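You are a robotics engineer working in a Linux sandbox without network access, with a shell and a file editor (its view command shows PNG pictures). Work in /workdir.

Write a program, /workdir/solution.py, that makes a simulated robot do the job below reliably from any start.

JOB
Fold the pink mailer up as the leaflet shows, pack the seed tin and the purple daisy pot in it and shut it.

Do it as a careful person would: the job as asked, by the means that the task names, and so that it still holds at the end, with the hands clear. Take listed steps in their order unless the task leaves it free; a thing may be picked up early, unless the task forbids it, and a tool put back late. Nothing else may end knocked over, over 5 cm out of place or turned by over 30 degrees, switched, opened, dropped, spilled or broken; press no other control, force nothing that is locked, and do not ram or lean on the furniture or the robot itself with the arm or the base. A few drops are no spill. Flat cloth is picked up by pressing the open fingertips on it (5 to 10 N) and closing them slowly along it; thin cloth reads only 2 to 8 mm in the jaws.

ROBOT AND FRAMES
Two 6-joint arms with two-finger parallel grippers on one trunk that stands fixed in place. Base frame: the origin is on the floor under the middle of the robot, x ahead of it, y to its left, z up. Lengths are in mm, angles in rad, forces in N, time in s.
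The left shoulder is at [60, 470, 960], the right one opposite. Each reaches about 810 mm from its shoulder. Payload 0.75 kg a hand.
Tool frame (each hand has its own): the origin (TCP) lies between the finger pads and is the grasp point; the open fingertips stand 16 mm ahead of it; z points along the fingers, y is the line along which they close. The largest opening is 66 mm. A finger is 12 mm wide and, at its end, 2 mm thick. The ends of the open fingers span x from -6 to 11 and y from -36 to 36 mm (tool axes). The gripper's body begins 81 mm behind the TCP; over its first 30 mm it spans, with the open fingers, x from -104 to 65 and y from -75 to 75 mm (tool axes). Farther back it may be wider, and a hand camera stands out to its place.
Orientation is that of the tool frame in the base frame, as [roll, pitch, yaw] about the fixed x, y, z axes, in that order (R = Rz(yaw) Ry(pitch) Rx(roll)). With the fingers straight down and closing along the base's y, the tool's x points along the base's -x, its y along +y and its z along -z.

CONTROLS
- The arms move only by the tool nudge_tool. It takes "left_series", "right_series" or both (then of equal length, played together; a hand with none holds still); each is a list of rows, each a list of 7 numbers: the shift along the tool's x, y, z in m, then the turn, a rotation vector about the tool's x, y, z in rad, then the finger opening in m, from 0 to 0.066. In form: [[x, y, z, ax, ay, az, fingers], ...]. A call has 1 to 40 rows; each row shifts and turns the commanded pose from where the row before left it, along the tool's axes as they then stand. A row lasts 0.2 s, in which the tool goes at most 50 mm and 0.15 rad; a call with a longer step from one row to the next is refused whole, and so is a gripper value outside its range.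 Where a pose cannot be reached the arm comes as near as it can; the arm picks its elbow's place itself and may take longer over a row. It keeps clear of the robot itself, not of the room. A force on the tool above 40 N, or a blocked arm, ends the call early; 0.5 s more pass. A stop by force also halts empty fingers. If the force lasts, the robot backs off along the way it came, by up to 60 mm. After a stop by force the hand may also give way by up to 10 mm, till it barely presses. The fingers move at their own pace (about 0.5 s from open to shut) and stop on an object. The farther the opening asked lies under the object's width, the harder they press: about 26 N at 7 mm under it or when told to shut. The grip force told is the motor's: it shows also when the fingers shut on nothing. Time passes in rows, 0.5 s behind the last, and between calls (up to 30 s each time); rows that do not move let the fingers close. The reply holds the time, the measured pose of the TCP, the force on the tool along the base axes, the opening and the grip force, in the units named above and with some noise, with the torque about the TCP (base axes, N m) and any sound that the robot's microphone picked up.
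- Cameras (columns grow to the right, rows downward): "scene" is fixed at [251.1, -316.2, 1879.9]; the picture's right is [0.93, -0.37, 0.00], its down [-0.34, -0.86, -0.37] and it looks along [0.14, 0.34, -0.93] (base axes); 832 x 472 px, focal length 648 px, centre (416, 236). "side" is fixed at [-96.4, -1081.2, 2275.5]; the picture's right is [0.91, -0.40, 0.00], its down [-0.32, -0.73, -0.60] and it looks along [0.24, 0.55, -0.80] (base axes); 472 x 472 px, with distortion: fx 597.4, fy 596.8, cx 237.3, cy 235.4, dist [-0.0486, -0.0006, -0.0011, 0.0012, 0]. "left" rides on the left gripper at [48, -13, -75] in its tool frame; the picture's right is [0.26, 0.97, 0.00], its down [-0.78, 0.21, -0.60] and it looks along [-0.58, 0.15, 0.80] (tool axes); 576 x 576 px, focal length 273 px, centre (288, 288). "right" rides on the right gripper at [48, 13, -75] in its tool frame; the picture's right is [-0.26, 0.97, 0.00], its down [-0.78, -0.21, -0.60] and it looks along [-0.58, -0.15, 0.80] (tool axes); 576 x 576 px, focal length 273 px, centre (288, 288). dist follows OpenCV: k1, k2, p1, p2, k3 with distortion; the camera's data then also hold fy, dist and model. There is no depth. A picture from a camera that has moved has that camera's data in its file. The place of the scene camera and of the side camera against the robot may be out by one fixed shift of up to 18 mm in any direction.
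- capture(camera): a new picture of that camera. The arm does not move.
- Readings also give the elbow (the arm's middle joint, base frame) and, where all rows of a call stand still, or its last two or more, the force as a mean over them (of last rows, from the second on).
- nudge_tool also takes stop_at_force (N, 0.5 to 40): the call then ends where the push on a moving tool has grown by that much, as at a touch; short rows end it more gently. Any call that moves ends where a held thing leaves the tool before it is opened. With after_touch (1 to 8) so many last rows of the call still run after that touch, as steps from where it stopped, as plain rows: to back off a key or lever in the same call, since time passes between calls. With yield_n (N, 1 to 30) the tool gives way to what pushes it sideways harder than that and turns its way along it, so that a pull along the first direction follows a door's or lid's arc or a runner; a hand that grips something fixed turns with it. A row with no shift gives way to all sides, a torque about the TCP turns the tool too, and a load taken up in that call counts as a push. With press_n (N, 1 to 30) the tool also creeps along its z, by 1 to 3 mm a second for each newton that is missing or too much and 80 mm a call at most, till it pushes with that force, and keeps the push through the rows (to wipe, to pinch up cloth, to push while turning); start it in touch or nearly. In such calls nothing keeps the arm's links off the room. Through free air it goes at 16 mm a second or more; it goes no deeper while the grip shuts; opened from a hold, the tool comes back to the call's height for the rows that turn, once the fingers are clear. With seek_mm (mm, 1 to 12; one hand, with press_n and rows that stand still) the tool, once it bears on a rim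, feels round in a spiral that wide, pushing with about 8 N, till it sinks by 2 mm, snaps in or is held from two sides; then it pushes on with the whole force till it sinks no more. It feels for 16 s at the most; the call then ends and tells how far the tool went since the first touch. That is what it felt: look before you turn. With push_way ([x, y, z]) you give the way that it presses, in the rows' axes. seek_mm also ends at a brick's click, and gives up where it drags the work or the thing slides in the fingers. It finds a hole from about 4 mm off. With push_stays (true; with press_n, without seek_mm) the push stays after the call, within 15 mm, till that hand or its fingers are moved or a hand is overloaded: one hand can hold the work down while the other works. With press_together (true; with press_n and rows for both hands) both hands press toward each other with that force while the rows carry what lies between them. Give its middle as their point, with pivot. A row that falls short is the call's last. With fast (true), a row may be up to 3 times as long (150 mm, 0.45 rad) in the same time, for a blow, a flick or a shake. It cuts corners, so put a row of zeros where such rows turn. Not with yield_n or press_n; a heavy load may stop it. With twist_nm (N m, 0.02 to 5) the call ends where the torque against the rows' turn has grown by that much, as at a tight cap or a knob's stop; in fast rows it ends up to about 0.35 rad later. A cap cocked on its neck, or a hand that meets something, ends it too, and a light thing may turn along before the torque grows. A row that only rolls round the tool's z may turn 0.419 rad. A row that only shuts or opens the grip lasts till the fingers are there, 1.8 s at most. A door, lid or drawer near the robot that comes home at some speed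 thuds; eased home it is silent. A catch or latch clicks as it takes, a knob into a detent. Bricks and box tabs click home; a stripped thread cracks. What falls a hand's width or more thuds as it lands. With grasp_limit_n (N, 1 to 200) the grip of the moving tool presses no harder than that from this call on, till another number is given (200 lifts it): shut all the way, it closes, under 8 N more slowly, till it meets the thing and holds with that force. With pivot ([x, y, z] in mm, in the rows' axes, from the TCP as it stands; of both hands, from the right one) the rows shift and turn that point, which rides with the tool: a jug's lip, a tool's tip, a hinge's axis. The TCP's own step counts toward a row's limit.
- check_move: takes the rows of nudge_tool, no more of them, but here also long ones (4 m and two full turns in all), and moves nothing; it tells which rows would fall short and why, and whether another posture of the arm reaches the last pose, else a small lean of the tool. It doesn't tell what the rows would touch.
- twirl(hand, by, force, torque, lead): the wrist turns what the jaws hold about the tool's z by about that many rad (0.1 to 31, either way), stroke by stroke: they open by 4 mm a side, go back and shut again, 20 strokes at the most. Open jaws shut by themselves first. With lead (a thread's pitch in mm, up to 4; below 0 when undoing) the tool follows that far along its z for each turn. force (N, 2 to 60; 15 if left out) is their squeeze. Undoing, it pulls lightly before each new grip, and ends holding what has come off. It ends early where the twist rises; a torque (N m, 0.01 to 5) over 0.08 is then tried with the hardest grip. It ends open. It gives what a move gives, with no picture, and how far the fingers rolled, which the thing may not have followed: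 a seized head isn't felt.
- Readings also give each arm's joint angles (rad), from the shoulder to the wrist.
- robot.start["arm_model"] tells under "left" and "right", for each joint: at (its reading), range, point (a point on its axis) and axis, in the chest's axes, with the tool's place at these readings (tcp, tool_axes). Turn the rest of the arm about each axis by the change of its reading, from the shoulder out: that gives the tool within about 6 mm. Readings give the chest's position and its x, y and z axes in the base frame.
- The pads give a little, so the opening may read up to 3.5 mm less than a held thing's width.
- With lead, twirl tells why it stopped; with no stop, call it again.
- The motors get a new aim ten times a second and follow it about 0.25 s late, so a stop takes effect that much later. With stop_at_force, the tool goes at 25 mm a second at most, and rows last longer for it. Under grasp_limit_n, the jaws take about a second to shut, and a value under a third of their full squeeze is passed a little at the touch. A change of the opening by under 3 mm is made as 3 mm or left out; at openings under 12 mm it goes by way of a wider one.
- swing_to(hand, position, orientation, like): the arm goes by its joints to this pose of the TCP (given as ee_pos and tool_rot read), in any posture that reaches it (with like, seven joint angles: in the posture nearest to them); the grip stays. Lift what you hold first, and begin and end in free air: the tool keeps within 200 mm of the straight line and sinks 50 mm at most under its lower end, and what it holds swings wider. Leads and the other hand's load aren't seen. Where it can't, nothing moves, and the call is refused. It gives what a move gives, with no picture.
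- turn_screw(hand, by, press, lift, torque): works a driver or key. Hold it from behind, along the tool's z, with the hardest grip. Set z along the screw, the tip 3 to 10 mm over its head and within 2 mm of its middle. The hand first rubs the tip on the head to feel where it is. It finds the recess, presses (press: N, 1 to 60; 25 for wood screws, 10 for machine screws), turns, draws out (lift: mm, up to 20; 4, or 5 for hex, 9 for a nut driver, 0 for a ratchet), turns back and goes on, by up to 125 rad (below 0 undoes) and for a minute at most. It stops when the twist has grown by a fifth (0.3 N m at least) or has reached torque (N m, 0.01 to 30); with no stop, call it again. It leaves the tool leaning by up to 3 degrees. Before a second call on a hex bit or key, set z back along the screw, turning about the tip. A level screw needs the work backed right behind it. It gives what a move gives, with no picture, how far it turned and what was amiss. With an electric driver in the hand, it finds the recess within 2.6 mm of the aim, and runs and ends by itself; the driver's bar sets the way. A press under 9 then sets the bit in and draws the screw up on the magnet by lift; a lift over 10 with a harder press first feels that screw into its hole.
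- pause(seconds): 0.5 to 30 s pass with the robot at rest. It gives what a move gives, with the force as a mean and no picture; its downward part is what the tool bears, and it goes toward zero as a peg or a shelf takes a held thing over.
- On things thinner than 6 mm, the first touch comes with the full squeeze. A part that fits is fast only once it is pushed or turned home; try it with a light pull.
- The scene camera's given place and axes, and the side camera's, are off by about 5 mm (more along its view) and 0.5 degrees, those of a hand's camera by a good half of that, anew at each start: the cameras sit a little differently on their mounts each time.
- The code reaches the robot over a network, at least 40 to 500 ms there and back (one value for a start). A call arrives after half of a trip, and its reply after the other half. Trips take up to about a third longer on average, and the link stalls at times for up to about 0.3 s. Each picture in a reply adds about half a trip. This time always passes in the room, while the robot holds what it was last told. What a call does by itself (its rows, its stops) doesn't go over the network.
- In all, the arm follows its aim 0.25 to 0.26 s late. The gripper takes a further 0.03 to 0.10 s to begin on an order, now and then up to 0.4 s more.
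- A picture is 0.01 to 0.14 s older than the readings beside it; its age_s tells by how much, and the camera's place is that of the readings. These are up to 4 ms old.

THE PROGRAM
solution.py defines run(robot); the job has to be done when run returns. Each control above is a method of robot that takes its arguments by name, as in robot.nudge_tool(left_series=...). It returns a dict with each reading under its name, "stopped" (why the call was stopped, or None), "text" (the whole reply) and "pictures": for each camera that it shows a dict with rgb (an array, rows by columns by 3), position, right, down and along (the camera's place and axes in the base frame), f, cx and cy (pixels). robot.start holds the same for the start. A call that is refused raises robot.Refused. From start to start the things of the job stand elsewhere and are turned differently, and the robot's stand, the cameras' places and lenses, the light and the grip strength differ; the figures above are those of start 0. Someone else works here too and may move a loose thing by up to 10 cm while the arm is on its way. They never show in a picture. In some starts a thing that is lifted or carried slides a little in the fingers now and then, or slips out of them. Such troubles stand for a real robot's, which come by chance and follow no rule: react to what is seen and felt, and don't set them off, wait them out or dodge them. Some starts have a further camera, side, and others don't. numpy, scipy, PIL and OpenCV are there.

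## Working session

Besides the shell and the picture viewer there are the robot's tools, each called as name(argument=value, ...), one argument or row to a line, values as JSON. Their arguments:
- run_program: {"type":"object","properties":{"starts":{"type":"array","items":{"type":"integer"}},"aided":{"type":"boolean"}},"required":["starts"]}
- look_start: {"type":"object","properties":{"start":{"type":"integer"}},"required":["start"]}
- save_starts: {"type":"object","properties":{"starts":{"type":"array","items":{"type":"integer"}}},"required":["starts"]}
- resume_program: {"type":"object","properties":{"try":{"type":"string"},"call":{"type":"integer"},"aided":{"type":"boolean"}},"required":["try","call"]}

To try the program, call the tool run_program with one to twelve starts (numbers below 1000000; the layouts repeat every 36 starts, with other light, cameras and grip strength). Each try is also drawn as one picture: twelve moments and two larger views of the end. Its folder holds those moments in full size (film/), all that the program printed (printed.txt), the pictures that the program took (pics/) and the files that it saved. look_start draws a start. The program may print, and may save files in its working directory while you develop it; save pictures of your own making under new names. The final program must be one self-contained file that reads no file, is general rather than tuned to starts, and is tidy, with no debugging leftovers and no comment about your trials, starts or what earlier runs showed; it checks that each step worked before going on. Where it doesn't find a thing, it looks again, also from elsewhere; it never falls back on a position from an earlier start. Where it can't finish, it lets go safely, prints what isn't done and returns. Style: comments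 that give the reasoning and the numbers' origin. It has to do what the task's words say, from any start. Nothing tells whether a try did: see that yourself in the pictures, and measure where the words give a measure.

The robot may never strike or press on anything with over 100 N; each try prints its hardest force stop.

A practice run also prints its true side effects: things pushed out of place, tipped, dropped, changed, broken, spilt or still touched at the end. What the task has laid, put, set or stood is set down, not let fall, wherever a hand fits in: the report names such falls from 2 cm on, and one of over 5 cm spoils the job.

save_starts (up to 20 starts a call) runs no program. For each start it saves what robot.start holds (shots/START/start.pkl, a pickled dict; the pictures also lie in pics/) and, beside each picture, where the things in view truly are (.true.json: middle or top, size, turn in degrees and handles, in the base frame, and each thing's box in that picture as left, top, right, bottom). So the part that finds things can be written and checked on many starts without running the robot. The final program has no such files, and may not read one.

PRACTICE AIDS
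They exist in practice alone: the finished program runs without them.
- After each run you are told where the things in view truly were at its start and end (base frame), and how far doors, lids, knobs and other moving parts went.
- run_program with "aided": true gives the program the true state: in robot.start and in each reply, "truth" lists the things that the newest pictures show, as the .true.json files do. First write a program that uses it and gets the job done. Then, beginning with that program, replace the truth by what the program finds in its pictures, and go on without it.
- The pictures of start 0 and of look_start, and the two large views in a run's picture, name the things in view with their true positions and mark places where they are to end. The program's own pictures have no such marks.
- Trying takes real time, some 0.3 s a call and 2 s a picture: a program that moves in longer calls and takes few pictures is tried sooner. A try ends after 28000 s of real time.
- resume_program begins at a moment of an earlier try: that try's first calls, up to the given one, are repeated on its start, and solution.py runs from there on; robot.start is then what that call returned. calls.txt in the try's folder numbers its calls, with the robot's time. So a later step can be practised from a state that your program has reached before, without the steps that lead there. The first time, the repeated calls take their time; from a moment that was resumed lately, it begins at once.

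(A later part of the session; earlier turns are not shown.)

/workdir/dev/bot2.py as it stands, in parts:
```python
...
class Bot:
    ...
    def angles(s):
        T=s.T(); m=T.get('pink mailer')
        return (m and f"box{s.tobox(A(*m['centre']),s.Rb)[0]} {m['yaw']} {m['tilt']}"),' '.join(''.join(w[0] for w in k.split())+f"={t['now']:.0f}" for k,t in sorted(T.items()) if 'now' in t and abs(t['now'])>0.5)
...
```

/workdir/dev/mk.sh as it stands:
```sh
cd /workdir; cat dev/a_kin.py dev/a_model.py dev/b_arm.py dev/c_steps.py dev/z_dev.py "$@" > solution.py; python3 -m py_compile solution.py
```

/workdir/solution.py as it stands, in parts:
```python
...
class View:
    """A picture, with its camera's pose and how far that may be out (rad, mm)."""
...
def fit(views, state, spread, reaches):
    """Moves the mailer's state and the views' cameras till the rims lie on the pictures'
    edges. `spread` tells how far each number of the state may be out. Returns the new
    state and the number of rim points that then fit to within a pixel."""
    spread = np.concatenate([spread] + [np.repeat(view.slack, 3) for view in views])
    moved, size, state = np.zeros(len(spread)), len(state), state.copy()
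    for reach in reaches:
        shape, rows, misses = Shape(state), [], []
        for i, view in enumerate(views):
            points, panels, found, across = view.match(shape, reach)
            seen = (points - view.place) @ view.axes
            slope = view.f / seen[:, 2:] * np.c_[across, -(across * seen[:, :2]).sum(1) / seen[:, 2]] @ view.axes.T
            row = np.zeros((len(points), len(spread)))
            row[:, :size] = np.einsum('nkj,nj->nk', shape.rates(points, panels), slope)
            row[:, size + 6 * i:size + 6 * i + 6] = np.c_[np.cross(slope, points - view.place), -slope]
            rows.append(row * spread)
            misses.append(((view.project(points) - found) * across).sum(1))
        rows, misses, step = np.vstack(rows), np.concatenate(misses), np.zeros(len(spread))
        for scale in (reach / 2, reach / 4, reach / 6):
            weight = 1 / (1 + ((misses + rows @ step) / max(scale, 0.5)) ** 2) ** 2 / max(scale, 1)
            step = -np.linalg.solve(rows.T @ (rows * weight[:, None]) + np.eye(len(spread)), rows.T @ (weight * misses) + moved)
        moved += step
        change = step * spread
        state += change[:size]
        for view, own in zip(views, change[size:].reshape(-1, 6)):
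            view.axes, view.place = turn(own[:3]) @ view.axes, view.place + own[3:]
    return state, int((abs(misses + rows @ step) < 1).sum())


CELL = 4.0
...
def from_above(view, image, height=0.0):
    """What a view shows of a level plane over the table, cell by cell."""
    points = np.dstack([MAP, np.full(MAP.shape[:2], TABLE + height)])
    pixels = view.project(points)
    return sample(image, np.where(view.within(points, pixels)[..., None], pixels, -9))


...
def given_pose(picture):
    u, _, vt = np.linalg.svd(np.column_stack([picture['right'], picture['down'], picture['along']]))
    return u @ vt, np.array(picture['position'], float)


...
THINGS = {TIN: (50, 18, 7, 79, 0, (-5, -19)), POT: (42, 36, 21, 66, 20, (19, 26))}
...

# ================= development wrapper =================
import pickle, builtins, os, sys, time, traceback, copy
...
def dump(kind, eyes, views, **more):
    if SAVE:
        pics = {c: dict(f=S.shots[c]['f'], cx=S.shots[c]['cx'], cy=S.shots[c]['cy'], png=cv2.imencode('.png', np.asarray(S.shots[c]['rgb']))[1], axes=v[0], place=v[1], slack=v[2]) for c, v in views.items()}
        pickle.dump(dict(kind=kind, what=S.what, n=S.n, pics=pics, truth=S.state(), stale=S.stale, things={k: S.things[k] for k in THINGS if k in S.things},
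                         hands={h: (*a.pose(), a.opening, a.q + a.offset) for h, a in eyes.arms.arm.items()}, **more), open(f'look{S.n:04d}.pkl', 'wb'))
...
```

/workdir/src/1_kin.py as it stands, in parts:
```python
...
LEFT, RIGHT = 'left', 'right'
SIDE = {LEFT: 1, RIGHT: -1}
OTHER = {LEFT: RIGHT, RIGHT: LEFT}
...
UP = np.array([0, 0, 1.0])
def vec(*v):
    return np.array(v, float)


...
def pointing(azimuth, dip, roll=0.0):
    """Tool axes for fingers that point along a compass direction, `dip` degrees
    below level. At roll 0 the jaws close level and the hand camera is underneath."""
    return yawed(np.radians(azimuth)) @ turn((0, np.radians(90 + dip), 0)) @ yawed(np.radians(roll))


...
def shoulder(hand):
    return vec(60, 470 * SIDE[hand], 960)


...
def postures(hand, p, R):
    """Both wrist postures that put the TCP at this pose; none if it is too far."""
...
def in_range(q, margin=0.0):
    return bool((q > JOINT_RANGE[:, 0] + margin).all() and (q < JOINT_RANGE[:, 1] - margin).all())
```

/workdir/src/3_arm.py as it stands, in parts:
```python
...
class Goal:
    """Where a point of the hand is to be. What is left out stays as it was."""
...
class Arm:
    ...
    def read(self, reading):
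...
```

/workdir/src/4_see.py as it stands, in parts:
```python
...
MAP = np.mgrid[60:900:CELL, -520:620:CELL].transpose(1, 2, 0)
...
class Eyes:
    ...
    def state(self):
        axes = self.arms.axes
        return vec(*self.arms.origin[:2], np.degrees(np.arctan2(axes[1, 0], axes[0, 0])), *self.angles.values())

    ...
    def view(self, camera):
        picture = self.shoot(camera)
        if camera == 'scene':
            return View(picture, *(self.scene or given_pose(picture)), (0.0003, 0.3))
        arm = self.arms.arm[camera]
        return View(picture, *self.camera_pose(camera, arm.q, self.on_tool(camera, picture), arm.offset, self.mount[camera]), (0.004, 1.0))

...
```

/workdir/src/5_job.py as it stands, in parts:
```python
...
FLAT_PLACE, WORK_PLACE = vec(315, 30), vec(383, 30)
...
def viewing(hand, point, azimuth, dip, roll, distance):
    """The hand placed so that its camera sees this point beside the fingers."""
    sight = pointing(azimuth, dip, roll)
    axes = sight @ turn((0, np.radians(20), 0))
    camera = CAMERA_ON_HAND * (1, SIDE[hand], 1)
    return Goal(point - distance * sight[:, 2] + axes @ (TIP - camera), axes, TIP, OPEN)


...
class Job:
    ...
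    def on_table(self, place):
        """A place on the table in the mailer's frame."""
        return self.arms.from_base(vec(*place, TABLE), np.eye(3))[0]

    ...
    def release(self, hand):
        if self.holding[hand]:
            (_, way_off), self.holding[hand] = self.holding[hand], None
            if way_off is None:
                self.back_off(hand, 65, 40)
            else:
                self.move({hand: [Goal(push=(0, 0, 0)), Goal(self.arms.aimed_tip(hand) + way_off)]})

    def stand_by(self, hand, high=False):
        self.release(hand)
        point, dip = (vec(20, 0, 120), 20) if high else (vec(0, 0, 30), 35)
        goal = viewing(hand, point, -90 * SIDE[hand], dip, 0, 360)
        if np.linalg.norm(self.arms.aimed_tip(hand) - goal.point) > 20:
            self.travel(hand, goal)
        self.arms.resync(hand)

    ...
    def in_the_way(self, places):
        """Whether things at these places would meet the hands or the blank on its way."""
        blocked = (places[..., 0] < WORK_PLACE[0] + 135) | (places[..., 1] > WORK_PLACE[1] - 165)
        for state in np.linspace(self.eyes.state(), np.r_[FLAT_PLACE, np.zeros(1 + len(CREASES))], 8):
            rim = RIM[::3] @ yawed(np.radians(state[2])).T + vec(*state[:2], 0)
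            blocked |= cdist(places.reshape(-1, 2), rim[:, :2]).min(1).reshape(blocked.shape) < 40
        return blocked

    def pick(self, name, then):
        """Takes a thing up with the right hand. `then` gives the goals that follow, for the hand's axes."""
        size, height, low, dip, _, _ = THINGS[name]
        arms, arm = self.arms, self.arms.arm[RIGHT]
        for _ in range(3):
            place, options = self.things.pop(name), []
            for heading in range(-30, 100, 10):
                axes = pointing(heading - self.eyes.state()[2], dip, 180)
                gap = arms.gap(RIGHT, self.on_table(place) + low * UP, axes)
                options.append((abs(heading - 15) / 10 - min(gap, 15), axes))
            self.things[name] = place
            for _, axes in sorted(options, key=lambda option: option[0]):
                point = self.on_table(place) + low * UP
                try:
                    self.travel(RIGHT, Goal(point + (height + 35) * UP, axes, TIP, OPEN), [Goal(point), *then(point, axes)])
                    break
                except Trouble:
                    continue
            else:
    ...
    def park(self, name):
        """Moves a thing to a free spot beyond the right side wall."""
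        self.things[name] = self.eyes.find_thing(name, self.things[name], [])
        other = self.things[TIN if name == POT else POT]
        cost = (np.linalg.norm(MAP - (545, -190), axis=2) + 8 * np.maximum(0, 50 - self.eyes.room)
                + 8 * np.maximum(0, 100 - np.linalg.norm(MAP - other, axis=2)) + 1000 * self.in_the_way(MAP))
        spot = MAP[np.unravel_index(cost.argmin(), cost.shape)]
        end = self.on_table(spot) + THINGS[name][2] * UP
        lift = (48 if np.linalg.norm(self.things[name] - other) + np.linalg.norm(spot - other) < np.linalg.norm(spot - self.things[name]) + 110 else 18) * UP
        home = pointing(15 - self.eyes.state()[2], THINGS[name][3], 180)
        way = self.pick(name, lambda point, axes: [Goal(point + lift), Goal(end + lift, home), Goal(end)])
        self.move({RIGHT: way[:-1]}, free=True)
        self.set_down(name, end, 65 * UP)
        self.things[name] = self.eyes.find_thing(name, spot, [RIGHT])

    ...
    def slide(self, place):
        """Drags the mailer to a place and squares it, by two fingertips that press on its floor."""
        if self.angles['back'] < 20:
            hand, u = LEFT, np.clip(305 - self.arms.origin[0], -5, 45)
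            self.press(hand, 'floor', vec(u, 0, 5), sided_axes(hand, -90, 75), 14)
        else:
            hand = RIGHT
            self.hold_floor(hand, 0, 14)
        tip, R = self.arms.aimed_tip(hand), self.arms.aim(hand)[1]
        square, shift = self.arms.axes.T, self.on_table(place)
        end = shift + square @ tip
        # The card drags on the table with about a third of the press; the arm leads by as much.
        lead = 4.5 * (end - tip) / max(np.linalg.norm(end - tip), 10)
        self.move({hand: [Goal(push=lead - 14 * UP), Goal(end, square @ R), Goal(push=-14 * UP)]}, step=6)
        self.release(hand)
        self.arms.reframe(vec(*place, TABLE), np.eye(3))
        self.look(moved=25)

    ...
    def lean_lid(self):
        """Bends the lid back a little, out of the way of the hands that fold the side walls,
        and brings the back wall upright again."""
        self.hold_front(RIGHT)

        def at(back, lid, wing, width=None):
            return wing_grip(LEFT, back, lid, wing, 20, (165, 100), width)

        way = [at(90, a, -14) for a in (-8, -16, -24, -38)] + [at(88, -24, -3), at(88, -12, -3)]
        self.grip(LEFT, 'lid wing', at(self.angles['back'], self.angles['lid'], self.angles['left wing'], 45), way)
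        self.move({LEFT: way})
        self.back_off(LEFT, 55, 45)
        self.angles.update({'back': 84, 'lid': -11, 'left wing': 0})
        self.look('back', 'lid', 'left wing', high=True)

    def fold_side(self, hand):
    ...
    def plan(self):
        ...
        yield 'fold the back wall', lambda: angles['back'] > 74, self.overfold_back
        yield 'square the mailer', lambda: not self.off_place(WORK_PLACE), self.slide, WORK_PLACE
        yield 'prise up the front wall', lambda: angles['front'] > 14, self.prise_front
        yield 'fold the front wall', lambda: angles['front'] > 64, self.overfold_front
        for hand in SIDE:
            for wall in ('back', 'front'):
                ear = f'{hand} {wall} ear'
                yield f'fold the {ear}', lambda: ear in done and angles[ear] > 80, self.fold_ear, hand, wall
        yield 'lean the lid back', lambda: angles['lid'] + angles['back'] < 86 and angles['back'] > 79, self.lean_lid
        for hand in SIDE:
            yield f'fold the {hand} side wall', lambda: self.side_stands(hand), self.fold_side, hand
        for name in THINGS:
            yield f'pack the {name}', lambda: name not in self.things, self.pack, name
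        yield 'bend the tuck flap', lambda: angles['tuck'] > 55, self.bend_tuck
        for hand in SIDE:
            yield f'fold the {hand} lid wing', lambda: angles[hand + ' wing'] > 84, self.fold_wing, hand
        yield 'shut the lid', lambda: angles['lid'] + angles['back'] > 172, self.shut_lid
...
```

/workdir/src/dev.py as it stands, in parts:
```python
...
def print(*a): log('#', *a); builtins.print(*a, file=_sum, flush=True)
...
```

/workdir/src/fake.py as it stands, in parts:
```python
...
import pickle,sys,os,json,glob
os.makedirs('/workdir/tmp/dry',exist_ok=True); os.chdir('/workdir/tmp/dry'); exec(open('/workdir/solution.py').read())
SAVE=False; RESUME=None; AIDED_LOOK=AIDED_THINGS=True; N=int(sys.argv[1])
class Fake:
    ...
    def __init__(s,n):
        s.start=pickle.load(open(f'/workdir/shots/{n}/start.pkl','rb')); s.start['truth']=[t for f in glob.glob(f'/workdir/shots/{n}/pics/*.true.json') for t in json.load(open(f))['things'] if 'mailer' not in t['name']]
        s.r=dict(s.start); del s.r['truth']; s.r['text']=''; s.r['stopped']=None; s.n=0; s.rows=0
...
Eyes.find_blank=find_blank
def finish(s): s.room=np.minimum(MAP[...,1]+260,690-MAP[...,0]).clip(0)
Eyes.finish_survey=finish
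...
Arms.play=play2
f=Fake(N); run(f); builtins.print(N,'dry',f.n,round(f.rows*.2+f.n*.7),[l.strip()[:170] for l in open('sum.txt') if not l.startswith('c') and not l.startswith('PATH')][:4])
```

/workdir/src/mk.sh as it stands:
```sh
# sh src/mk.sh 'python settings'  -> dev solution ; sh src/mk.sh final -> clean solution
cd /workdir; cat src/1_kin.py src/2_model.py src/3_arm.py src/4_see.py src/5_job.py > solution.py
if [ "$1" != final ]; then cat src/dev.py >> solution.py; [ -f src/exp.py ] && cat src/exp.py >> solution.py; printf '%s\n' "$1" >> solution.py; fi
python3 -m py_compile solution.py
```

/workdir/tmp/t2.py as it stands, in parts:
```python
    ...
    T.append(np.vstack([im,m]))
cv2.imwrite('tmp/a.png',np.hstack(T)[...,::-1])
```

```bash
cd /workdir; sh src/mk.sh ''; python3 src/fake.py 21; cat tmp/dry/sum.txt; tail -12 tmp/dry/out.txt; python3 - <<'E'
import json,glob,pickle,numpy as np
P=pickle.load(open('tmp/poses.pkl','rb'))
for n in range(36):
    T={t['name']:t for f in glob.glob(f'shots/{n}/pics/*.true.json') for t in json.load(open(f))['things'] if 'mailer' not in t['name']}
    print(n,np.round(P[n][0]).astype(int),round(np.degrees(P[n][1])),' '.join(f"{k[:9]}{[round(x) for x in v.get('centre',v.get('top',[0,0]))[:2]]}" for k,v in T.items()))
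E
```

```text
21 dry 28 103 ['trying again to move the seed tin aside: the seed tin is out of reach', 'trying again to move the seed tin aside: the seed tin is out of reach', 'trying again to move the seed tin aside: the seed tin is out of reach', 'trying again to move the seed tin aside: the seed tin is out of reach']
c19 find the mailer [344  71   1]
c19 find the seed tin [344  71   1]
c19 find the purple daisy pot [344  71   1]
c28 move the purple daisy pot aside [344  71   1]
trying again to move the seed tin aside: the seed tin is out of reach
trying again to move the seed tin aside: the seed tin is out of reach
trying again to move the seed tin aside: the seed tin is out of reach
trying again to move the seed tin aside: the seed tin is out of reach
NOT DONE move the seed tin aside
29 travel.play2 |l [13 206 188] e[0 0 0] F[0 0 0]
30 travel.play2 |r [13 -206 188] e[0 0 0] F[0 1 0]
30 LOOK [343.7  71.3   0.9] front=0 back=0 lid=0 tuck=0 LO=0 LT=0 LI=0 LFE=0 LBE=0 LW=0 RO=0 RT=0 RI=0 RFE=0 RBE=0 RW=0
30 THING seed tin [ 460. -129.] [460.0, -129.0, 749.0]
# trying again to move the seed tin aside: the seed tin is out of reach
30 LOOK [343.7  71.3   0.9] front=0 back=0 lid=0 tuck=0 LO=0 LT=0 LI=0 LFE=0 LBE=0 LW=0 RO=0 RT=0 RI=0 RFE=0 RBE=0 RW=0
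30 THING seed tin [ 460. -129.] [460.0, -129.0, 749.0]
# trying again to move the seed tin aside: the seed tin is out of reach
30 LOOK [343.7  71.3   0.9] front=0 back=0 lid=0 tuck=0 LO=0 LT=0 LI=0 LFE=0 LBE=0 LW=0 RO=0 RT=0 RI=0 RFE=0 RBE=0 RW=0
30 THING seed tin [ 460. -129.] [460.0, -129.0, 749.0]
# trying again to move the seed tin aside: the seed tin is out of reach
# NOT DONE move the seed tin aside
0 [319 202] -8 seed tin[332, -81] purple da[492, 3]
1 [346 153] -11 seed tin[590, -151] purple da[440, -94]
2 [312  73] 7 seed tin[339, -230] purple da[468, -77]
3 [367 128] 19 seed tin[412, -144] purple da[489, -4]
4 [324 155] -7 seed tin[366, -114] purple da[537, -58]
5 [344  59] 16 seed tin[561, -218] purple da[379, -258]
6 [246  59] 4 seed tin[400, -194] purple da[528, -151]
7 [384  85] 22 seed tin[313, -127] purple da[637, -179]
8 [358 133] 0 seed tin[311, -159] purple da[557, -55]
9 [346 169] 35 seed tin[329, -59] purple da[543, -61] tea towel[533, 496]
10 [316  40] 24 seed tin[510, -41] purple da[582, -50]
11 [384 121] 3 seed tin[320, -158] purple da[604, -57]
12 [301  15] 3 seed tin[578, -105] purple da[452, -187]
13 [345 136] -24 seed tin[327, -131] purple da[422, -105]
14 [328  94] -36 seed tin[320, -174] purple da[490, -187]
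15 [274 -14] -17 seed tin[485, -225] purple da[383, -258]
16 [243  57] -12 seed tin[280, -279] purple da[309, -193]
17 [406 121] 27 seed tin[353, -91] purple da[446, -182]
18 [236   3] -8 seed tin[274, -280] purple da[469, -247]
19 [347 144] 33 seed tin[525, -200] purple da[540, -74]
20 [261  68] -11 seed tin[403, -190] purple da[408, -107]
21 [344  71] 1 seed tin[460, -129] purple da[611, -109]
22 [328  54] 16 seed tin[302, -198] purple da[403, -301]
23 [269 153] -22 seed tin[335, -85] purple da[467, -119]
24 [331  73] -5 seed tin[602, -224] purple da[503, -117]
25 [316 165] 3 seed tin[494, -2] purple da[359, -140]
26 [300  93] 17 seed tin[495, -41] purple da[446, -139]
27 [385 114] 31 seed tin[303, -198] purple da[583, -173]
28 [283 -14] 11 seed tin[502, -223] purple da[577, -155]
29 [345 100] -22 seed tin[284, -217] purple da[400, -142]
30 [304 130] 1 seed tin[327, -202] purple da[461, -104]
31 [300 106] -2 seed tin[276, -232] purple da[466, -96]
32 [311 166] 5 seed tin[603, -82] purple da[406, -136]
33 [398 203] 2 seed tin[549, -132] purple da[509, -26]
34 [284  84] -31 seed tin[307, -157] purple da[553, -164]
35 [336 113] 29 seed tin[444, -239] purple da[321, -238]
```

```bash
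cd /workdir; cat > tmp/reach.py <<'E'
exec(open('/workdir/src/1_kin.py').read())
TIP=vec(2.5,0,15.5)
for dip in (79,72,66,55):
    print('dip',dip)
    for y in range(20,-341,-40):
        row=''
        for x in range(260,681,20):
            ok=0
            for hd in (15,30,45):
                R=pointing(hd,dip,180)
                if all(any(in_range(q,0.06) for q in postures(RIGHT,vec(x,y,740+z)-R@TIP,R)) for z in (3,70)): ok+=1
            row+=str(ok)+' '
        print('%5d'%y,row)
print('      '+' '.join(str(x//100) for x in range(260,681,20)));print('      '+' '.join(str(x//10%10) for x in range(260,681,20)))
E
python3 tmp/reach.py
```

```text
dip 79
   20 3 3 3 3 3 3 3 3 3 2 0 0 0 0 0 0 0 0 0 0 0 0 
  -20 3 3 3 3 3 3 3 3 2 2 2 2 1 0 0 0 0 0 0 0 0 0 
  -60 3 3 3 3 3 3 3 2 2 2 2 2 2 2 1 0 0 0 0 0 0 0 
 -100 3 3 3 3 3 2 2 2 2 2 2 2 2 2 3 2 0 0 0 0 0 0 
 -140 3 3 3 3 2 2 2 2 2 2 2 3 2 2 2 2 2 1 0 0 0 0 
 -180 3 3 2 2 2 2 2 2 2 3 2 2 2 2 2 2 2 2 2 0 0 0 
 -220 3 2 2 2 2 2 3 3 2 2 2 2 2 2 2 2 2 2 2 1 0 0 
 -260 2 2 2 3 3 2 2 2 2 2 2 2 2 2 2 3 3 2 2 2 0 0 
 -300 2 3 3 2 2 2 2 2 2 2 3 3 2 2 2 2 2 2 2 2 2 0 
 -340 2 2 2 2 2 3 3 3 2 2 2 2 2 2 2 2 2 2 2 2 2 0 
dip 72
   20 3 3 3 3 3 3 3 3 3 3 2 1 0 0 0 0 0 0 0 0 0 0 
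  -20 3 3 3 3 3 3 3 3 3 2 2 2 2 2 0 0 0 0 0 0 0 0 
  -60 3 3 3 3 3 3 3 2 2 2 2 2 2 2 2 2 0 0 0 0 0 0 
 -100 3 3 3 3 3 3 2 2 2 2 2 2 2 3 3 3 2 1 0 0 0 0 
 -140 3 3 3 3 3 2 2 2 2 2 3 3 3 2 2 2 2 2 2 0 0 0 
 -180 3 3 3 2 2 2 2 2 3 3 3 2 2 2 2 2 2 2 2 2 0 0 
 -220 3 3 2 2 2 3 3 3 3 2 2 2 2 2 2 2 2 2 2 3 3 0 
 -260 2 2 3 3 3 3 2 2 2 2 2 2 2 3 3 3 3 3 2 2 2 1 
 -300 3 3 3 2 2 2 2 2 3 3 3 3 3 3 2 2 2 2 2 2 2 2 
 -340 3 2 2 3 3 3 3 3 3 2 2 2 2 2 2 2 2 2 2 2 2 2 
dip 66
   20 3 3 3 3 3 3 3 3 3 3 3 2 2 1 0 0 0 0 0 0 0 0 
  -20 3 3 3 3 3 3 3 3 3 2 2 2 2 2 2 1 0 0 0 0 0 0 
  -60 3 3 3 3 3 3 3 3 2 2 2 2 2 2 2 2 3 0 0 0 0 0 
 -100 3 3 3 3 3 3 3 2 2 2 2 2 3 3 3 3 2 2 2 0 0 0 
 -140 3 3 3 3 3 2 2 2 2 3 3 3 3 3 2 2 2 2 2 2 0 0 
 -180 3 3 3 3 2 2 2 3 3 3 3 3 2 2 2 2 2 2 2 2 2 0 
 -220 3 3 2 2 3 3 3 3 3 3 2 2 2 2 2 2 2 3 3 3 3 2 
 -260 2 2 3 3 3 3 3 2 2 2 2 2 3 3 3 3 3 3 3 2 2 2 
 -300 3 3 3 3 2 2 2 3 3 3 3 3 3 3 3 2 2 2 2 2 2 2 
 -340 2 2 2 3 3 3 3 3 3 3 3 2 2 2 2 2 2 2 2 2 2 2 
dip 55
   20 3 3 3 3 3 3 3 3 3 3 3 3 2 2 1 1 0 0 0 0 0 0 
  -20 3 3 3 3 3 3 3 3 3 3 3 2 2 2 2 2 2 2 0 0 0 0 
  -60 3 3 3 3 3 3 3 3 3 3 2 2 2 3 3 3 3 3 3 0 0 0 
 -100 3 3 3 3 3 3 3 3 2 2 3 3 3 3 3 3 3 3 2 2 0 0 
 -140 3 3 3 3 3 3 2 2 3 3 3 3 3 3 3 3 2 2 2 2 2 0 
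 -180 3 3 3 2 2 2 3 3 3 3 3 3 3 3 2 2 2 2 2 2 3 3 
 -220 3 2 2 2 2 3 3 3 3 3 3 2 2 3 3 3 3 3 3 3 3 3 
 -260 2 2 2 3 3 3 2 2 2 2 3 3 3 3 3 3 3 3 3 3 3 3 
 -300 2 3 3 2 2 2 2 2 3 3 3 3 3 3 3 3 3 3 2 2 2 2 
 -340 2 2 2 2 3 3 3 3 3 3 3 3 2 2 2 2 2 2 2 2 2 2 
      2 2 3 3 3 3 3 4 4 4 4 4 5 5 5 5 5 6 6 6 6 6
      6 8 0 2 4 6 8 0 2 4 6 8 0 2 4 6 8 0 2 4 6 8
```

```bash
cd /workdir; cat > tmp/maps.py <<'E'
exec(open('/workdir/solution.py').read().split('# ================= development')[0])
import pickle,json,glob
P=pickle.load(open('tmp/poses.pkl','rb')); tiles=[]; rooms={}
for n in range(36):
    st=pickle.load(open(f'shots/{n}/start.pkl','rb')); 
    vs=[View(p,*given_pose(p),(0,0)) for c,p in st['pictures'].items()]
    tab=np.max([from_above(v,np.maximum(v.table,v.card)) for v in vs],0)>.5
    tab0=np.max([from_above(v,v.table) for v in vs],0)>.5
    img=np.dstack([from_above(vs[0],vs[0].rgb[...,k].copy()) for k in range(3)]).clip(0,255)
    img[tab0]=(90,120,200); img=img.astype(np.uint8).copy()
    T={t['name']:t for f in glob.glob(f'shots/{n}/pics/*.true.json') for t in json.load(open(f))['things'] if 'mailer' not in t['name']}
    px=lambda x,y:(int((y+520)/4),int((x-60)/4))
    for k in THINGS: cv2.circle(img,px(*T[k]['centre'][:2]),6,(255,255,0),-1)
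    cv2.line(img,px(518,-500),px(518,-135),(255,0,0)); cv2.circle(img,px(60,-470),155,(0,255,0)); cv2.circle(img,px(443,-60),37,(255,0,0))
    img=np.ascontiguousarray(img[::-1,::-1][:,45:]); cv2.putText(img,str(n),(3,15),0,.5,(255,255,255)); tiles.append(img)
    rooms[n]=CELL*cv2.distanceTransform(cv2.morphologyEx(tab0.astype(np.uint8),cv2.MORPH_CLOSE,np.ones((3,3))),cv2.DIST_L2,5)
pickle.dump(rooms,open('tmp/rooms.pkl','wb'))
cv2.imwrite('tmp/a.png',np.vstack([np.hstack(tiles[i:i+6]) for i in range(0,36,6)])[...,::-1])
E
python3 tmp/maps.py
```

```text
(no output)
```

View /workdir/tmp/a.png

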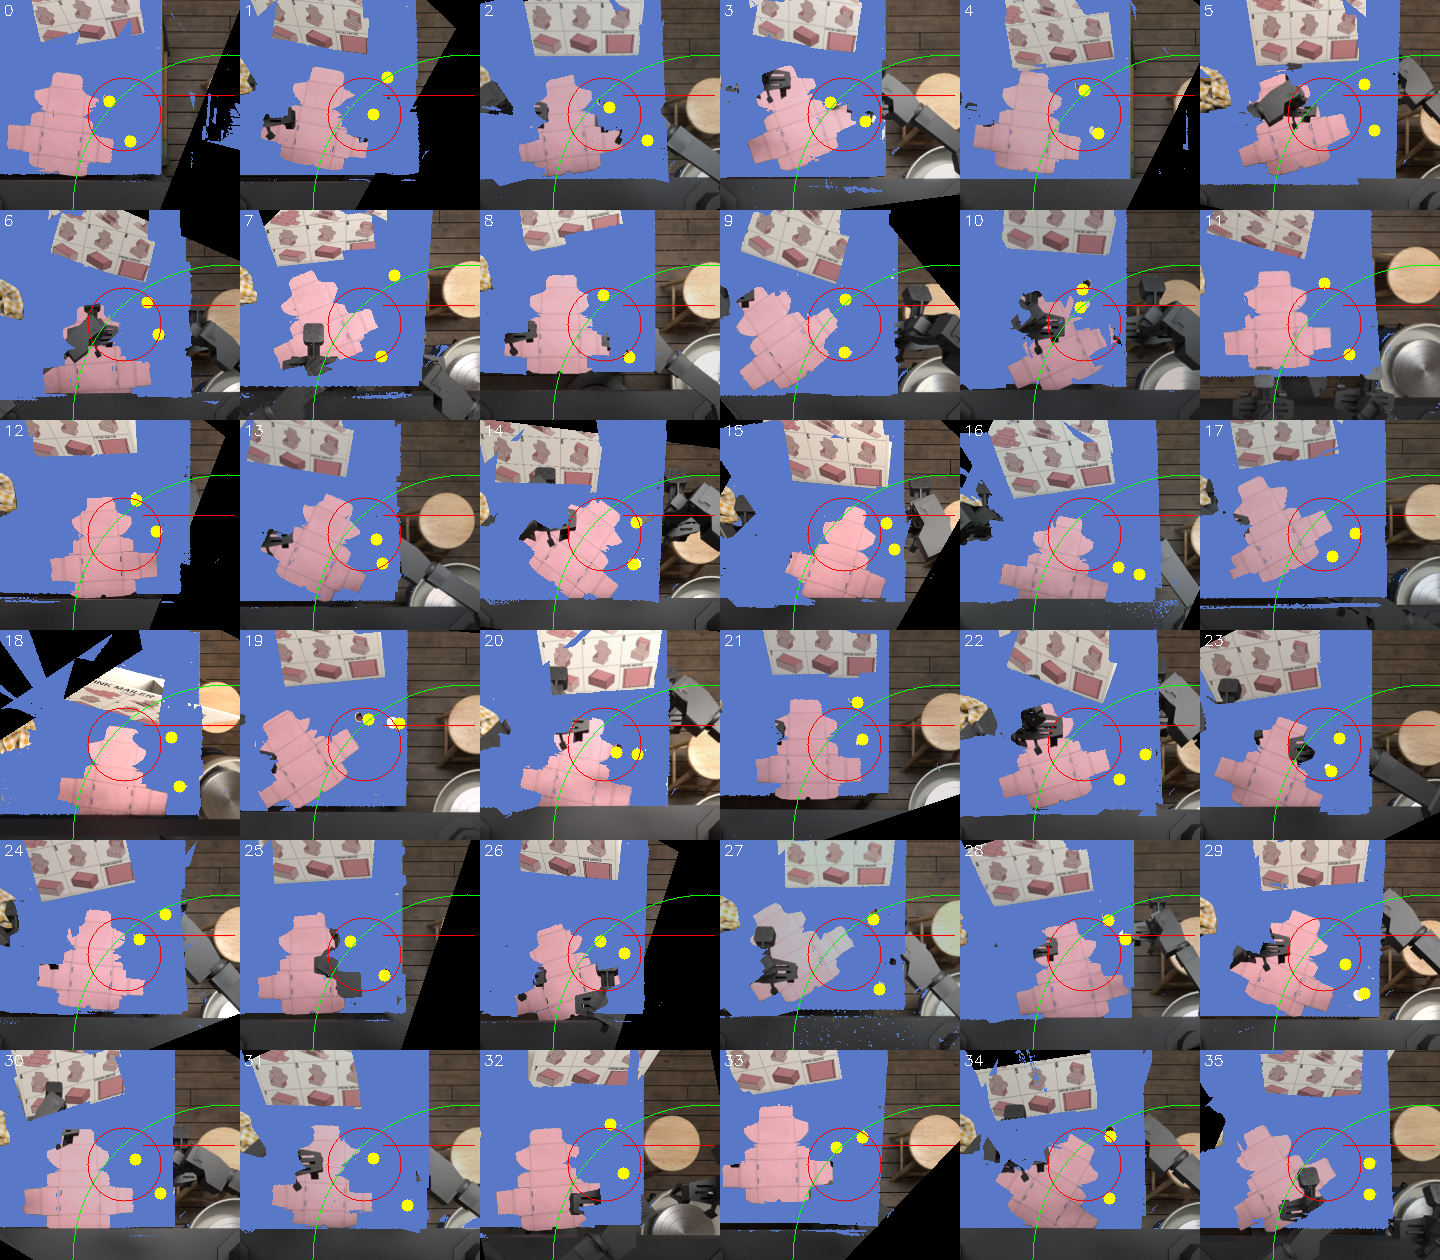

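```bash
cd /workdir; python3 - <<'E'
s=open('src/5_job.py').read()
s=s.replace("""        blocked = (places[..., 0] < WORK_PLACE[0] + 135) | (places[..., 1] > WORK_PLACE[1] - 165)
""","""        blocked = (places[..., 0] < WORK_PLACE[0] + 135) | (np.linalg.norm(places - WORK_PLACE - (60, -90), axis=-1) < 140)
""")
s=s.replace("""            for heading in range(-30, 100, 10):
                axes = pointing(heading - self.eyes.state()[2], dip, 180)
                gap = arms.gap(RIGHT, self.on_table(place) + low * UP, axes)
                options.append((abs(heading - 15) / 10 - min(gap, 15), axes))
""","""            for heading in range(-50, 100, 10):
                axes = pointing(heading - self.eyes.state()[2], dip, 180)
                gap = arms.gap(RIGHT, self.on_table(place) + low * UP, axes)
                options.append((abs(heading - 10) / 10 - min(gap, 15), axes))
""")
s=s.replace("""        cost = (np.linalg.norm(MAP - (545, -190), axis=2) + 8 * np.maximum(0, 50 - self.eyes.room)
                + 8 * np.maximum(0, 100 - np.linalg.norm(MAP - other, axis=2)) + 1000 * self.in_the_way(MAP))
""","""        too_far = np.linalg.norm(MAP - shoulder(RIGHT)[:2], axis=2) > 640 - 3 * (THINGS[name][3] - 72)
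        cost = (np.linalg.norm(MAP - (535, -300), axis=2) + 8 * np.maximum(0, 45 - self.eyes.room)
                + 8 * np.maximum(0, 90 - np.linalg.norm(MAP - other, axis=2)) + 1000 * (self.in_the_way(MAP) | too_far))
""")
s=s.replace("""        home = pointing(15 - self.eyes.state()[2], THINGS[name][3], 180)
        way = self.pick(name, lambda point, axes: [Goal(point + lift), Goal(end + lift, home), Goal(end)])
""","""        home = pointing(8 - self.eyes.state()[2], THINGS[name][3], 180)
        way = self.pick(name, lambda point, axes: [Goal(point + lift), Goal(end + lift, home), Goal(end)])
""")
open('src/5_job.py','w').write(s)
s=open('src/fake.py').read()
s=s.replace("def finish(s): s.room=np.minimum(MAP[...,1]+260,690-MAP[...,0]).clip(0)","def finish(s): s.room=pickle.load(open('/workdir/tmp/rooms.pkl','rb'))[N]")
s=s.replace("os.makedirs('/workdir/tmp/dry',exist_ok=True); os.chdir('/workdir/tmp/dry')","D='/workdir/tmp/dry'+os.environ.get('D',''); os.makedirs(D,exist_ok=True); os.chdir(D)")
open('src/fake.py','w').write(s)
E
sh src/mk.sh ''; time python3 src/fake.py 21 p; cat tmp/dry/sum.txt | cut -c1-220
```

```text
21 dry 279 786 ['ALL DONE']
c19 find the mailer [344  71   1]
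c19 find the seed tin [344  71   1]
c19 find the purple daisy pot [344  71   1]
c19 move the purple daisy pot aside [344  71   1]
c28 move the seed tin aside [344  71   1]
c36 draw the blank into reach [315  30   0]
PATH 44 {'l.rail-r.d405': 3}
c45 prise up a lid wing [315  30   0] LW=30
PATH 52 {'l.fing+1-table': 1}
c59 raise the back wall [315  30   0] back=40 LW=24
PATH 62 {'r.d405-platform': 6}
PATH 63 {'r.d405-platform': 6}
c66 slide the mailer out [383  30   0]
c83 fold the back wall [383  30   0] back=83 LW=8
c83 square the mailer [383  30   0]
c92 prise up the front wall [383  30   0] front=25
c99 fold the front wall [383  30   0] front=74
c116 fold the left back ear [383  30   0] LBE=96
c128 fold the left front ear [383  30   0] LFE=96
PATH 132 {'l.fing-1-left front ear': -2}
c145 fold the right back ear [383  30   0] RBE=96
c157 fold the right front ear [383  30   0] RFE=96
c157 lean the lid back [383  30   0]
c182 fold the left side wall [383  30   0] front=90 LO=90 LT=82 LI=98 LFE=90 LBE=90
c208 fold the right side wall [383  30   0] RO=90 RT=82 RI=98 RFE=90 RBE=90
c221 pack the seed tin [383  30   0]
c231 pack the purple daisy pot [383  30   0]
c243 bend the tuck flap [383  30   0] lid=-7 tuck=68
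c256 fold the left lid wing [383  30   0] LW=96
c274 fold the right lid wing [383  30   0] RW=96
c281 shut the lid [383  30   0] lid=90 tuck=89
ALL DONE
real	0m33.619s
user	0m33.485s
sys	0m0.292s
```

```bash
cd /workdir; python3 - <<'E'
s=open('src/5_job.py').read()
s=s.replace("""lambda: angles['lid'] + angles['back'] < 86 and angles['back'] > 79, self.lean_lid""","""lambda: 'lean' in done and angles['back'] > 77, self.lean_lid""")
s=s.replace("""        self.angles.update({'back': 84, 'lid': -11, 'left wing': 0})
""","""        self.angles.update({'back': 84, 'lid': -11, 'left wing': 0})
        self.done.add('lean')
""")
open('src/5_job.py','w').write(s)
E
sh src/mk.sh 'STOP_AFTER="draw the blank into reach"'; export OMP_NUM_THREADS=1 OPENBLAS_NUM_THREADS=1; (for n in $(seq 0 2 35); do D=a python3 src/fake.py $n; grep -c sight tmp/drya/out.txt | tr '\n' ' '; grep THING tmp/drya/out.txt | tail -0; done > tmp/d0.txt 2>&1 &  for n in $(seq 1 2 35); do D=b python3 src/fake.py $n;  grep -c sight tmp/dryb/out.txt | tr '\n' ' '; done > tmp/d1.txt 2>&1; wait); cat tmp/d0.txt tmp/d1.txt | cut -c1-260
```

```text
0 dry 42 131 ['trying again to draw the blank into reach: no clear way for the left arm']
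9 2 dry 43 132 []
12 4 dry 42 132 []
11 6 dry 42 127 []
12 8 dry 41 131 []
10 10 dry 42 126 []
12 12 dry 32 107 []
12 14 dry 42 129 []
12 16 dry 42 129 []
12 18 dry 42 126 ['JUMP left 0 [ 1.   0.9  0.3 -0.   2.   1. ] [1.  0.7 0.6 0.  1.9 0.9]']
12 20 dry 42 125 []
12 22 dry 42 124 []
12 24 dry 33 110 []
12 26 dry 43 135 []
12 28 dry 33 111 []
12 30 dry 43 133 []
12 32 dry 32 109 ['JUMP right 15 [0.8 0.9 0.7 0.8 1.6 0.5] [0.7 1.1 0.4 0.7 1.7 0.5]']
10 34 dry 33 114 []
12 1 dry 32 115 []
10 3 dry 41 126 ['JUMP right 15 [ 1.3  1.   0.4  2.5 -1.4  1.1] [ 1.3  0.8  0.7  2.5 -1.3  1.1]']
10 5 dry 34 115 []
12 7 dry 33 117 []
11 9 dry 37 111 ['trying again to draw the blank into reach: the right arm cannot reach [479.    2.7 942.6]', 'trying again to draw the blank into reach: the right arm cannot reach [479.    2.7 942.6]', 'trying again to draw the blank into reach: the right arm
9 11 dry 41 135 []
10 13 dry 43 135 []
12 15 dry 42 128 []
12 17 dry 36 103 ['trying again to draw the blank into reach: the right arm cannot reach [513.9 -63.  942.6]', 'trying again to draw the blank into reach: the right arm cannot reach [513.9 -63.  942.6]', 'trying again to draw the blank into reach: the right ar
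9 19 dry 28 94 ['trying again to draw the blank into reach: the right arm cannot reach [474.5 -26.7 942.6]', 'trying again to draw the blank into reach: the right arm cannot reach [474.5 -26.7 942.6]', 'trying again to draw the blank into reach: the right arm 
9 21 dry 34 116 []
12 23 dry 43 137 []
12 25 dry 41 130 ['JUMP right 15 [0.7 0.9 0.7 0.8 1.6 0.5] [0.7 1.1 0.3 0.7 1.7 0.5]']
10 27 dry 29 100 ['JUMP right 15 [ 1.3  1.   0.4  2.5 -1.4  1.1] [ 1.3  0.8  0.7  2.5 -1.2  1.1]', 'trying again to draw the blank into reach: the right arm cannot reach [505.9 -61.1 942.6]', 'trying again to draw the blank into reach: the right arm cannot rea
10 29 dry 43 134 []
12 31 dry 43 132 []
12 33 dry 38 115 []
8 35 dry 43 135 []
12 
```

```bash
cd /workdir; python3 - <<'E'
s=open('src/5_job.py').read()
s=s.replace("goal = viewing(hand, point, -90 * SIDE[hand], dip, 0, 360)","goal = viewing(hand, point, -90 * SIDE[hand] - self.eyes.state()[2], dip, 0, 360)")
open('src/5_job.py','w').write(s)
E
sh src/mk.sh 'STOP_AFTER="draw the blank into reach"'; export OMP_NUM_THREADS=1 OPENBLAS_NUM_THREADS=1; for n in 9 17 19 27 33 0; do python3 src/fake.py $n | cut -c1-250; done; tail -22 tmp/dry/out.txt | cut -c1-200
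```

```text
9 dry 40 124 []
17 dry 39 115 []
19 dry 31 108 []
27 dry 32 113 ['JUMP right 15 [ 1.3  1.   0.4  2.5 -1.4  1.1] [ 1.3  0.8  0.7  2.5 -1.2  1.1]']
33 dry 38 115 []
0 dry 42 131 ['trying again to draw the blank into reach: no clear way for the left arm']
30 park.play2 |r [269 -498 55] e[0 0 0] F[1 -1 -1] w49.0
31 set_down.play2 |r [269 -498 14] e[0 0 0] F[1 -1 -1] w49.0
32 set_down.play2 |r [269 -498 3] e[0 0 0] F[1 -1 -1] w49.0
33 set_down.play2 |r [269 -498 3] e[0 0 0] F[1 -1 -1] w57.0
34 set_down.play2 |r [269 -498 72] e[0 0 0] F[1 -1 -1] w57.0
34 THING seed tin [ 520. -328.] [332.0, -81.0, 749.0]
# c34 move the seed tin aside [319 202  -8]
-- draw the blank into reach
35 travel.play2 |l [-5 0 35] e[0 0 0] F[1 0 0]
36 press.play2 |l [-5 0 11] e[0 0 0] F[1 0 0]
37 press.play2 |l [-5 0 5] e[0 0 0] F[1 0 0]
38 travel.play2 |r [40 -202 188] e[0 0 0] F[1 -1 -1]
38 LOOK [319.4 202.   -7.7] 
39 slide.play2 |l [14 -172 5] e[0 0 0] F[1 0 0]
40 release.play2 |l [14 -172 35] e[0 0 0] F[1 0 0]
# trying again to draw the blank into reach: no clear way for the left arm
41 recover.play2 |l [-5 0 35] e[0 0 0] F[1 0 0]
42 back_off.play2 |l [-5 18 113] e[0 0 0] F[1 0 0]
43 travel.play2 |l [13 206 188] e[0 0 0] F[1 0 0]
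44 travel.play2 |r [13 -206 188] e[0 0 0] F[1 -1 -1]
44 LOOK [315.  30.   0.] front=0 back=0 lid=0 tuck=0 LO=0 LT=0 LI=0 LFE=0 LBE=0 LW=0 RO=0 RT=0 RI=0 RFE=0 RBE=0 RW=0
# c44 draw the blank into reach [315  30   0]
```

```bash
cd /workdir; python3 - <<'E'
s=open('src/5_job.py').read()
s=s.replace("""    def stand_by(self, hand, high=False):
        self.release(hand)
        point, dip = (vec(20, 0, 120), 20) if high else (vec(0, 0, 30), 35)
        goal = viewing(hand, point, ""","""    def stand_by(self, hand, high=False, shift=0):
        \"\"\"The hand waits beside the mailer, with all of it in its camera's view.\"\"\"
        self.release(hand)
        point, dip = (vec(20, 0, 120), 20) if high else (vec(0, 0, 30), 35)
        goal = viewing(hand, point + shift, """)
s=s.replace("""        end = shift + square @ tip
""","""        end = shift + square @ tip
        self.stand_by(OTHER[hand], shift=shift)
""")
s=s.replace("""1000 * (self.in_the_way(MAP) | too_far))""","""1000 * self.in_the_way(MAP) + 3000 * (too_far | (self.eyes.room < 28)))""")
open('src/5_job.py','w').write(s)
s=open('src/fake.py').read()
s=s.replace("and not l.startswith('PATH')][:4])","and not l.startswith('PATH')][:4],*[l.split('[')[1][:-2] for l in open('out.txt') if 'THING' in l][2:][2::3][:2])")
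open('src/fake.py','w').write(s)
E
sh src/mk.sh 'STOP_AFTER="draw the blank into reach"'; export OMP_NUM_THREADS=1 OPENBLAS_NUM_THREADS=1; (for n in $(seq 0 2 35); do D=a python3 src/fake.py $n p; grep PATH tmp/drya/sum.txt; done > tmp/d0.txt 2>&1 &  for n in $(seq 1 2 35); do D=b python3 src/fake.py $n p;  grep PATH tmp/dryb/sum.txt; done > tmp/d1.txt 2>&1; wait); cat tmp/d0.txt tmp/d1.txt | sed 's/.JUMP[^,]*]\x27//' | cut -c1-160
```

```text
0 dry 40 128 []  544. -160.  600. -168.
2 dry 43 132 []  536. -256.  628. -252.
4 dry 42 132 []  536. -196.  616. -200.
6 dry 42 127 []  536. -280.  628. -276.
8 dry 41 131 []  548. -220.  580. -136.
PATH 29 {'r.d405-platform': 4}
PATH 30 {'r.d405-platform': 4}
10 dry 41 125 []  536. -184.  608. -184.
12 dry 33 109 []  536. -276.
14 dry 42 125 []  576. -248.  540. -164.
16 dry 42 130 []  536. -300.  556. -212.
PATH 8 {'l.d405-platform': 2}
PATH 21 {'r.d405-platform': -11}
PATH 22 {'r.d405-platform': -11}
PATH 23 {'r.d405-platform': -2}
PATH 30 {'r.d405-platform': -6}
PATH 31 {'r.d405-platform': -6}
18 dry 42 125 []  536. -300.  624. -280.
PATH 8 {'l.d405-platform': -1}
PATH 15 {'r.d405-platform': -1}
PATH 30 {'r.d405-platform': -6}
PATH 31 {'r.d405-platform': -6}
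20 dry 42 125 []  524. -276.  616. -276.
22 dry 42 124 []  536. -300.  556. -212.
PATH 30 {'r.d405-platform': -5}
PATH 31 {'r.d405-platform': -5}
24 dry 33 109 []  520. -252.
26 dry 43 135 []  544. -180.  636. -180.
28 dry 33 109 []  628. -224.
30 dry 43 133 []  536. -208.  624. -216.
32 dry 32 110 []  536. -168.
34 dry 33 111 []  536. -256.
PATH 21 {'r.d405-platform': 0}
PATH 22 {'r.d405-platform': 0}
1 dry 32 113 []  532. -220.
3 dry 41 127 []  540. -164.  600. -168.
5 dry 34 115 []  532. -304.
7 dry 33 118 []  540. -264.
PATH 21 {'r.d405-platform': 6}
PATH 22 {'r.d405-platform': 6}
9 dry 40 124 []  532. -228.  624. -224.
11 dry 41 134 []  536. -220.  624. -216.
13 dry 43 135 []  552. -148.  588. -148.
15 dry 42 127 []  552. -256.  572. -168.
17 dry 39 115 []  528. -264.  620. -260.
19 dry 31 108 []  616. -188.
21 dry 34 116 []  536. -192.
23 dry 43 134 []  536. -204.  620. -208.
25 dry 41 131 []  540. -164.  632. -164.
27 dry 32 113 []  536. -256.
PATH 20 {'r.d405-platform': -4}
PATH 21 {'r.d405-platform': -4}
29 dry 43 132 []  520. -244.  612. -252.
PATH 31 {'r.d405-platform': -6}
PATH 32 {'r.d405-platform': -6}
31 dry 43 134 []  536. -272.  628. -272.
PATH 31 {'r.d405-platform': -6}
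PATH 32 {'r.d405-platform': -6}
33 dry 38 115 []  600. -176. 584. -84.
35 dry 43 136 []  536. -276.  628. -276.
PATH 31 {'r.d405-platform': 1}
PATH 32 {'r.d405-platform': 1}
PATH 33 {'r.d405-platform': 1}
```

```bash
cd /workdir; sed -n 1,60p dev/viz.py | cut -c1-260
```

```text
"""viz.py trace.pkl out.png idx...   draws states and lists contacts"""
import sys, pickle
exec(open('/workdir/dev/a_kin.py').read()); rv=turn
exec(open('/workdir/dev/a_model.py').read())
from scipy.spatial import ConvexHull
def boxpts(x,y,z): return np.array([[a,b,c] for a in x for b in y for c in z],float)
def hand_parts(h,w):
    P={}
    for s in(1,-1):
        st=[(16,-1.5,6.5,2),(0,-7,11,8.5),(-20,-17,18,18.5),(-50,-30,29,29),(-70,-30,29,29)]
        pts=np.array([[x,s*(w/2+y),z] for z,x0,x1,t in st for x in(x0,x1) for y in(0,t)],float)
        P['tip%+d'%s]=pts[:8]; P['fing%+d'%s]=pts[4:]
    P['rail']=boxpts((-22,22),(-76,76),(-95,-70)); P['body']=boxpts((-32,32),(-42,42),(-210,-95))
    P['cam']=boxpts((22,58),(-13*SIDE[h]-11,-13*SIDE[h]+11),(-95,-70)); P['d405']=boxpts((-125,-32),(-23,23),(-130,-88))
    return P
def panel_pts(step=3):
    S={}
    for n,(_,_,_,poly) in PANELS.items():
        a=np.array(poly,'f4'); g=np.mgrid[a[:,0].min():a[:,0].max():step,a[:,1].min():a[:,1].max():step].reshape(2,-1).T
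        g=[p for p in g if cv2.pointPolygonTest(a,(float(p[0]),float(p[1])),False)>=0]
        for p,q in zip(a,np.roll(a,-1,0)): g+=list(np.linspace(p,q,int(np.linalg.norm(q-p)/1.5)+2))
        S[n]=np.c_[np.array(g),np.zeros(len(g))]
    return S
PP=panel_pts()
def placed(st):
    Rb,tb=np.eye(3),vec(0,0,0)
    if st.get('box'):
        ax,o=st['frame']; Rb=ax.T@yawed(np.radians(st['box'][1])); tb=ax.T@(st['box'][0]-o); tb[2]=0
    return {n:(Rb@Q,Rb@t+tb) for n,(Q,t) in panel_poses(st['ang']).items()}
def contacts(st,within=3):
    out=[]; poses=placed(st); H={}
    for h,(p,R,w) in st['hands'].items():
        for k,pts in hand_parts(h,w).items():
            X=pts@R.T+p; eq=ConvexHull(X).equations; H[h,k]=(X,eq)
            if X[:,2].min()<within and not k.startswith('tip'): out.append(f'{h[0]}.{k}-table {X[:,2].min():.0f}')
            ax,o=st['frame']; B=X@ax.T+o; d=np.maximum(B[:,0]-160,B[:,2]-830).min()
            if d<15: out.append(f'{h[0]}.{k}-platform {d:.0f}')
            for n,(Q,t) in poses.items():
                Y=PP[n]@Q.T+t; d=(Y@eq[:,:3].T+eq[:,3]).max(1); i=d.argmin()
                if d[i]-1.4<within: out.append(f'{h[0]}.{k}-{n} {d[i]-1.4:.0f}')
    for (h,k),(X,eq) in H.items():
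        for (h2,k2),(X2,eq2) in H.items():
            if h=='left' and h2=='right':
                d=max((X2@eq[:,:3].T+eq[:,3]).min(0).max(),(X@eq2[:,:3].T+eq2[:,3]).min(0).max())
                if d<15: out.append(f'l.{k}-r.{k2} {d:.0f}')
    return out
def draw(st,az,el,size=330,scale=.75,centre=(0,0,80)):
    V=pointing(az,el); V=np.column_stack([-V[:,1],V[:,0],V[:,2]]); im=np.full((size,size,3),255,np.uint8); Z=np.full((size,size),1e9); yy,xx=np.mgrid[:size,:size]
    def face(X,col,edge=True):
        Y=(X-centre)@V*scale; Y[:,:2]+=size/2; n=np.cross(Y[1]-Y[0],Y[2]-Y[0]); n/=np.linalg.norm(n)+1e-9
        m=np.zeros((size,size),np.uint8); P=np.round(Y[:,:2]*8).astype('i4'); cv2.fillPoly(m,[P],1,shift=3)
        if edge: cv2.polylines(m,[P],True,2,shift=3)
        i=np.nonzero(m); d=np.clip(Y[0,2]-((xx[i]-Y[0,0])*n[0]+(yy[i]-Y[0,1])*n[1])/(n[2] if abs(n[2])>1e-3 else 1e-3),Y[:,2].min(),Y[:,2].max())
        k=d<Z[i]; i=(i[0][k],i[1][k]); Z[i]=d[k]; im[i]=np.where((m[i]==2)[:,None],60,np.array(col)*(.55+.45*abs(n@unit((.3,.5,.8)))))
    for n,(Q,t) in placed(st).items(): face(np.c_[PANELS[n][3],np.zeros(len(PANELS[n][3]))]@Q.T+t,(120,200,255) if 'ear' in n else (200,180,255))
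    for h,(p,R,w) in st['hands'].items():
        for k,pts in hand_parts(h,w).items():
            X=pts@R.T+p
            for s in ConvexHull(X).simplices: face(X[s],(230,150,90) if h=='left' else (110,200,110),False)
    cv2.putText(im,f"{st.get('n','')} {st['tag']}",(2,12),0,.45,(0,0,0),1); return im
```

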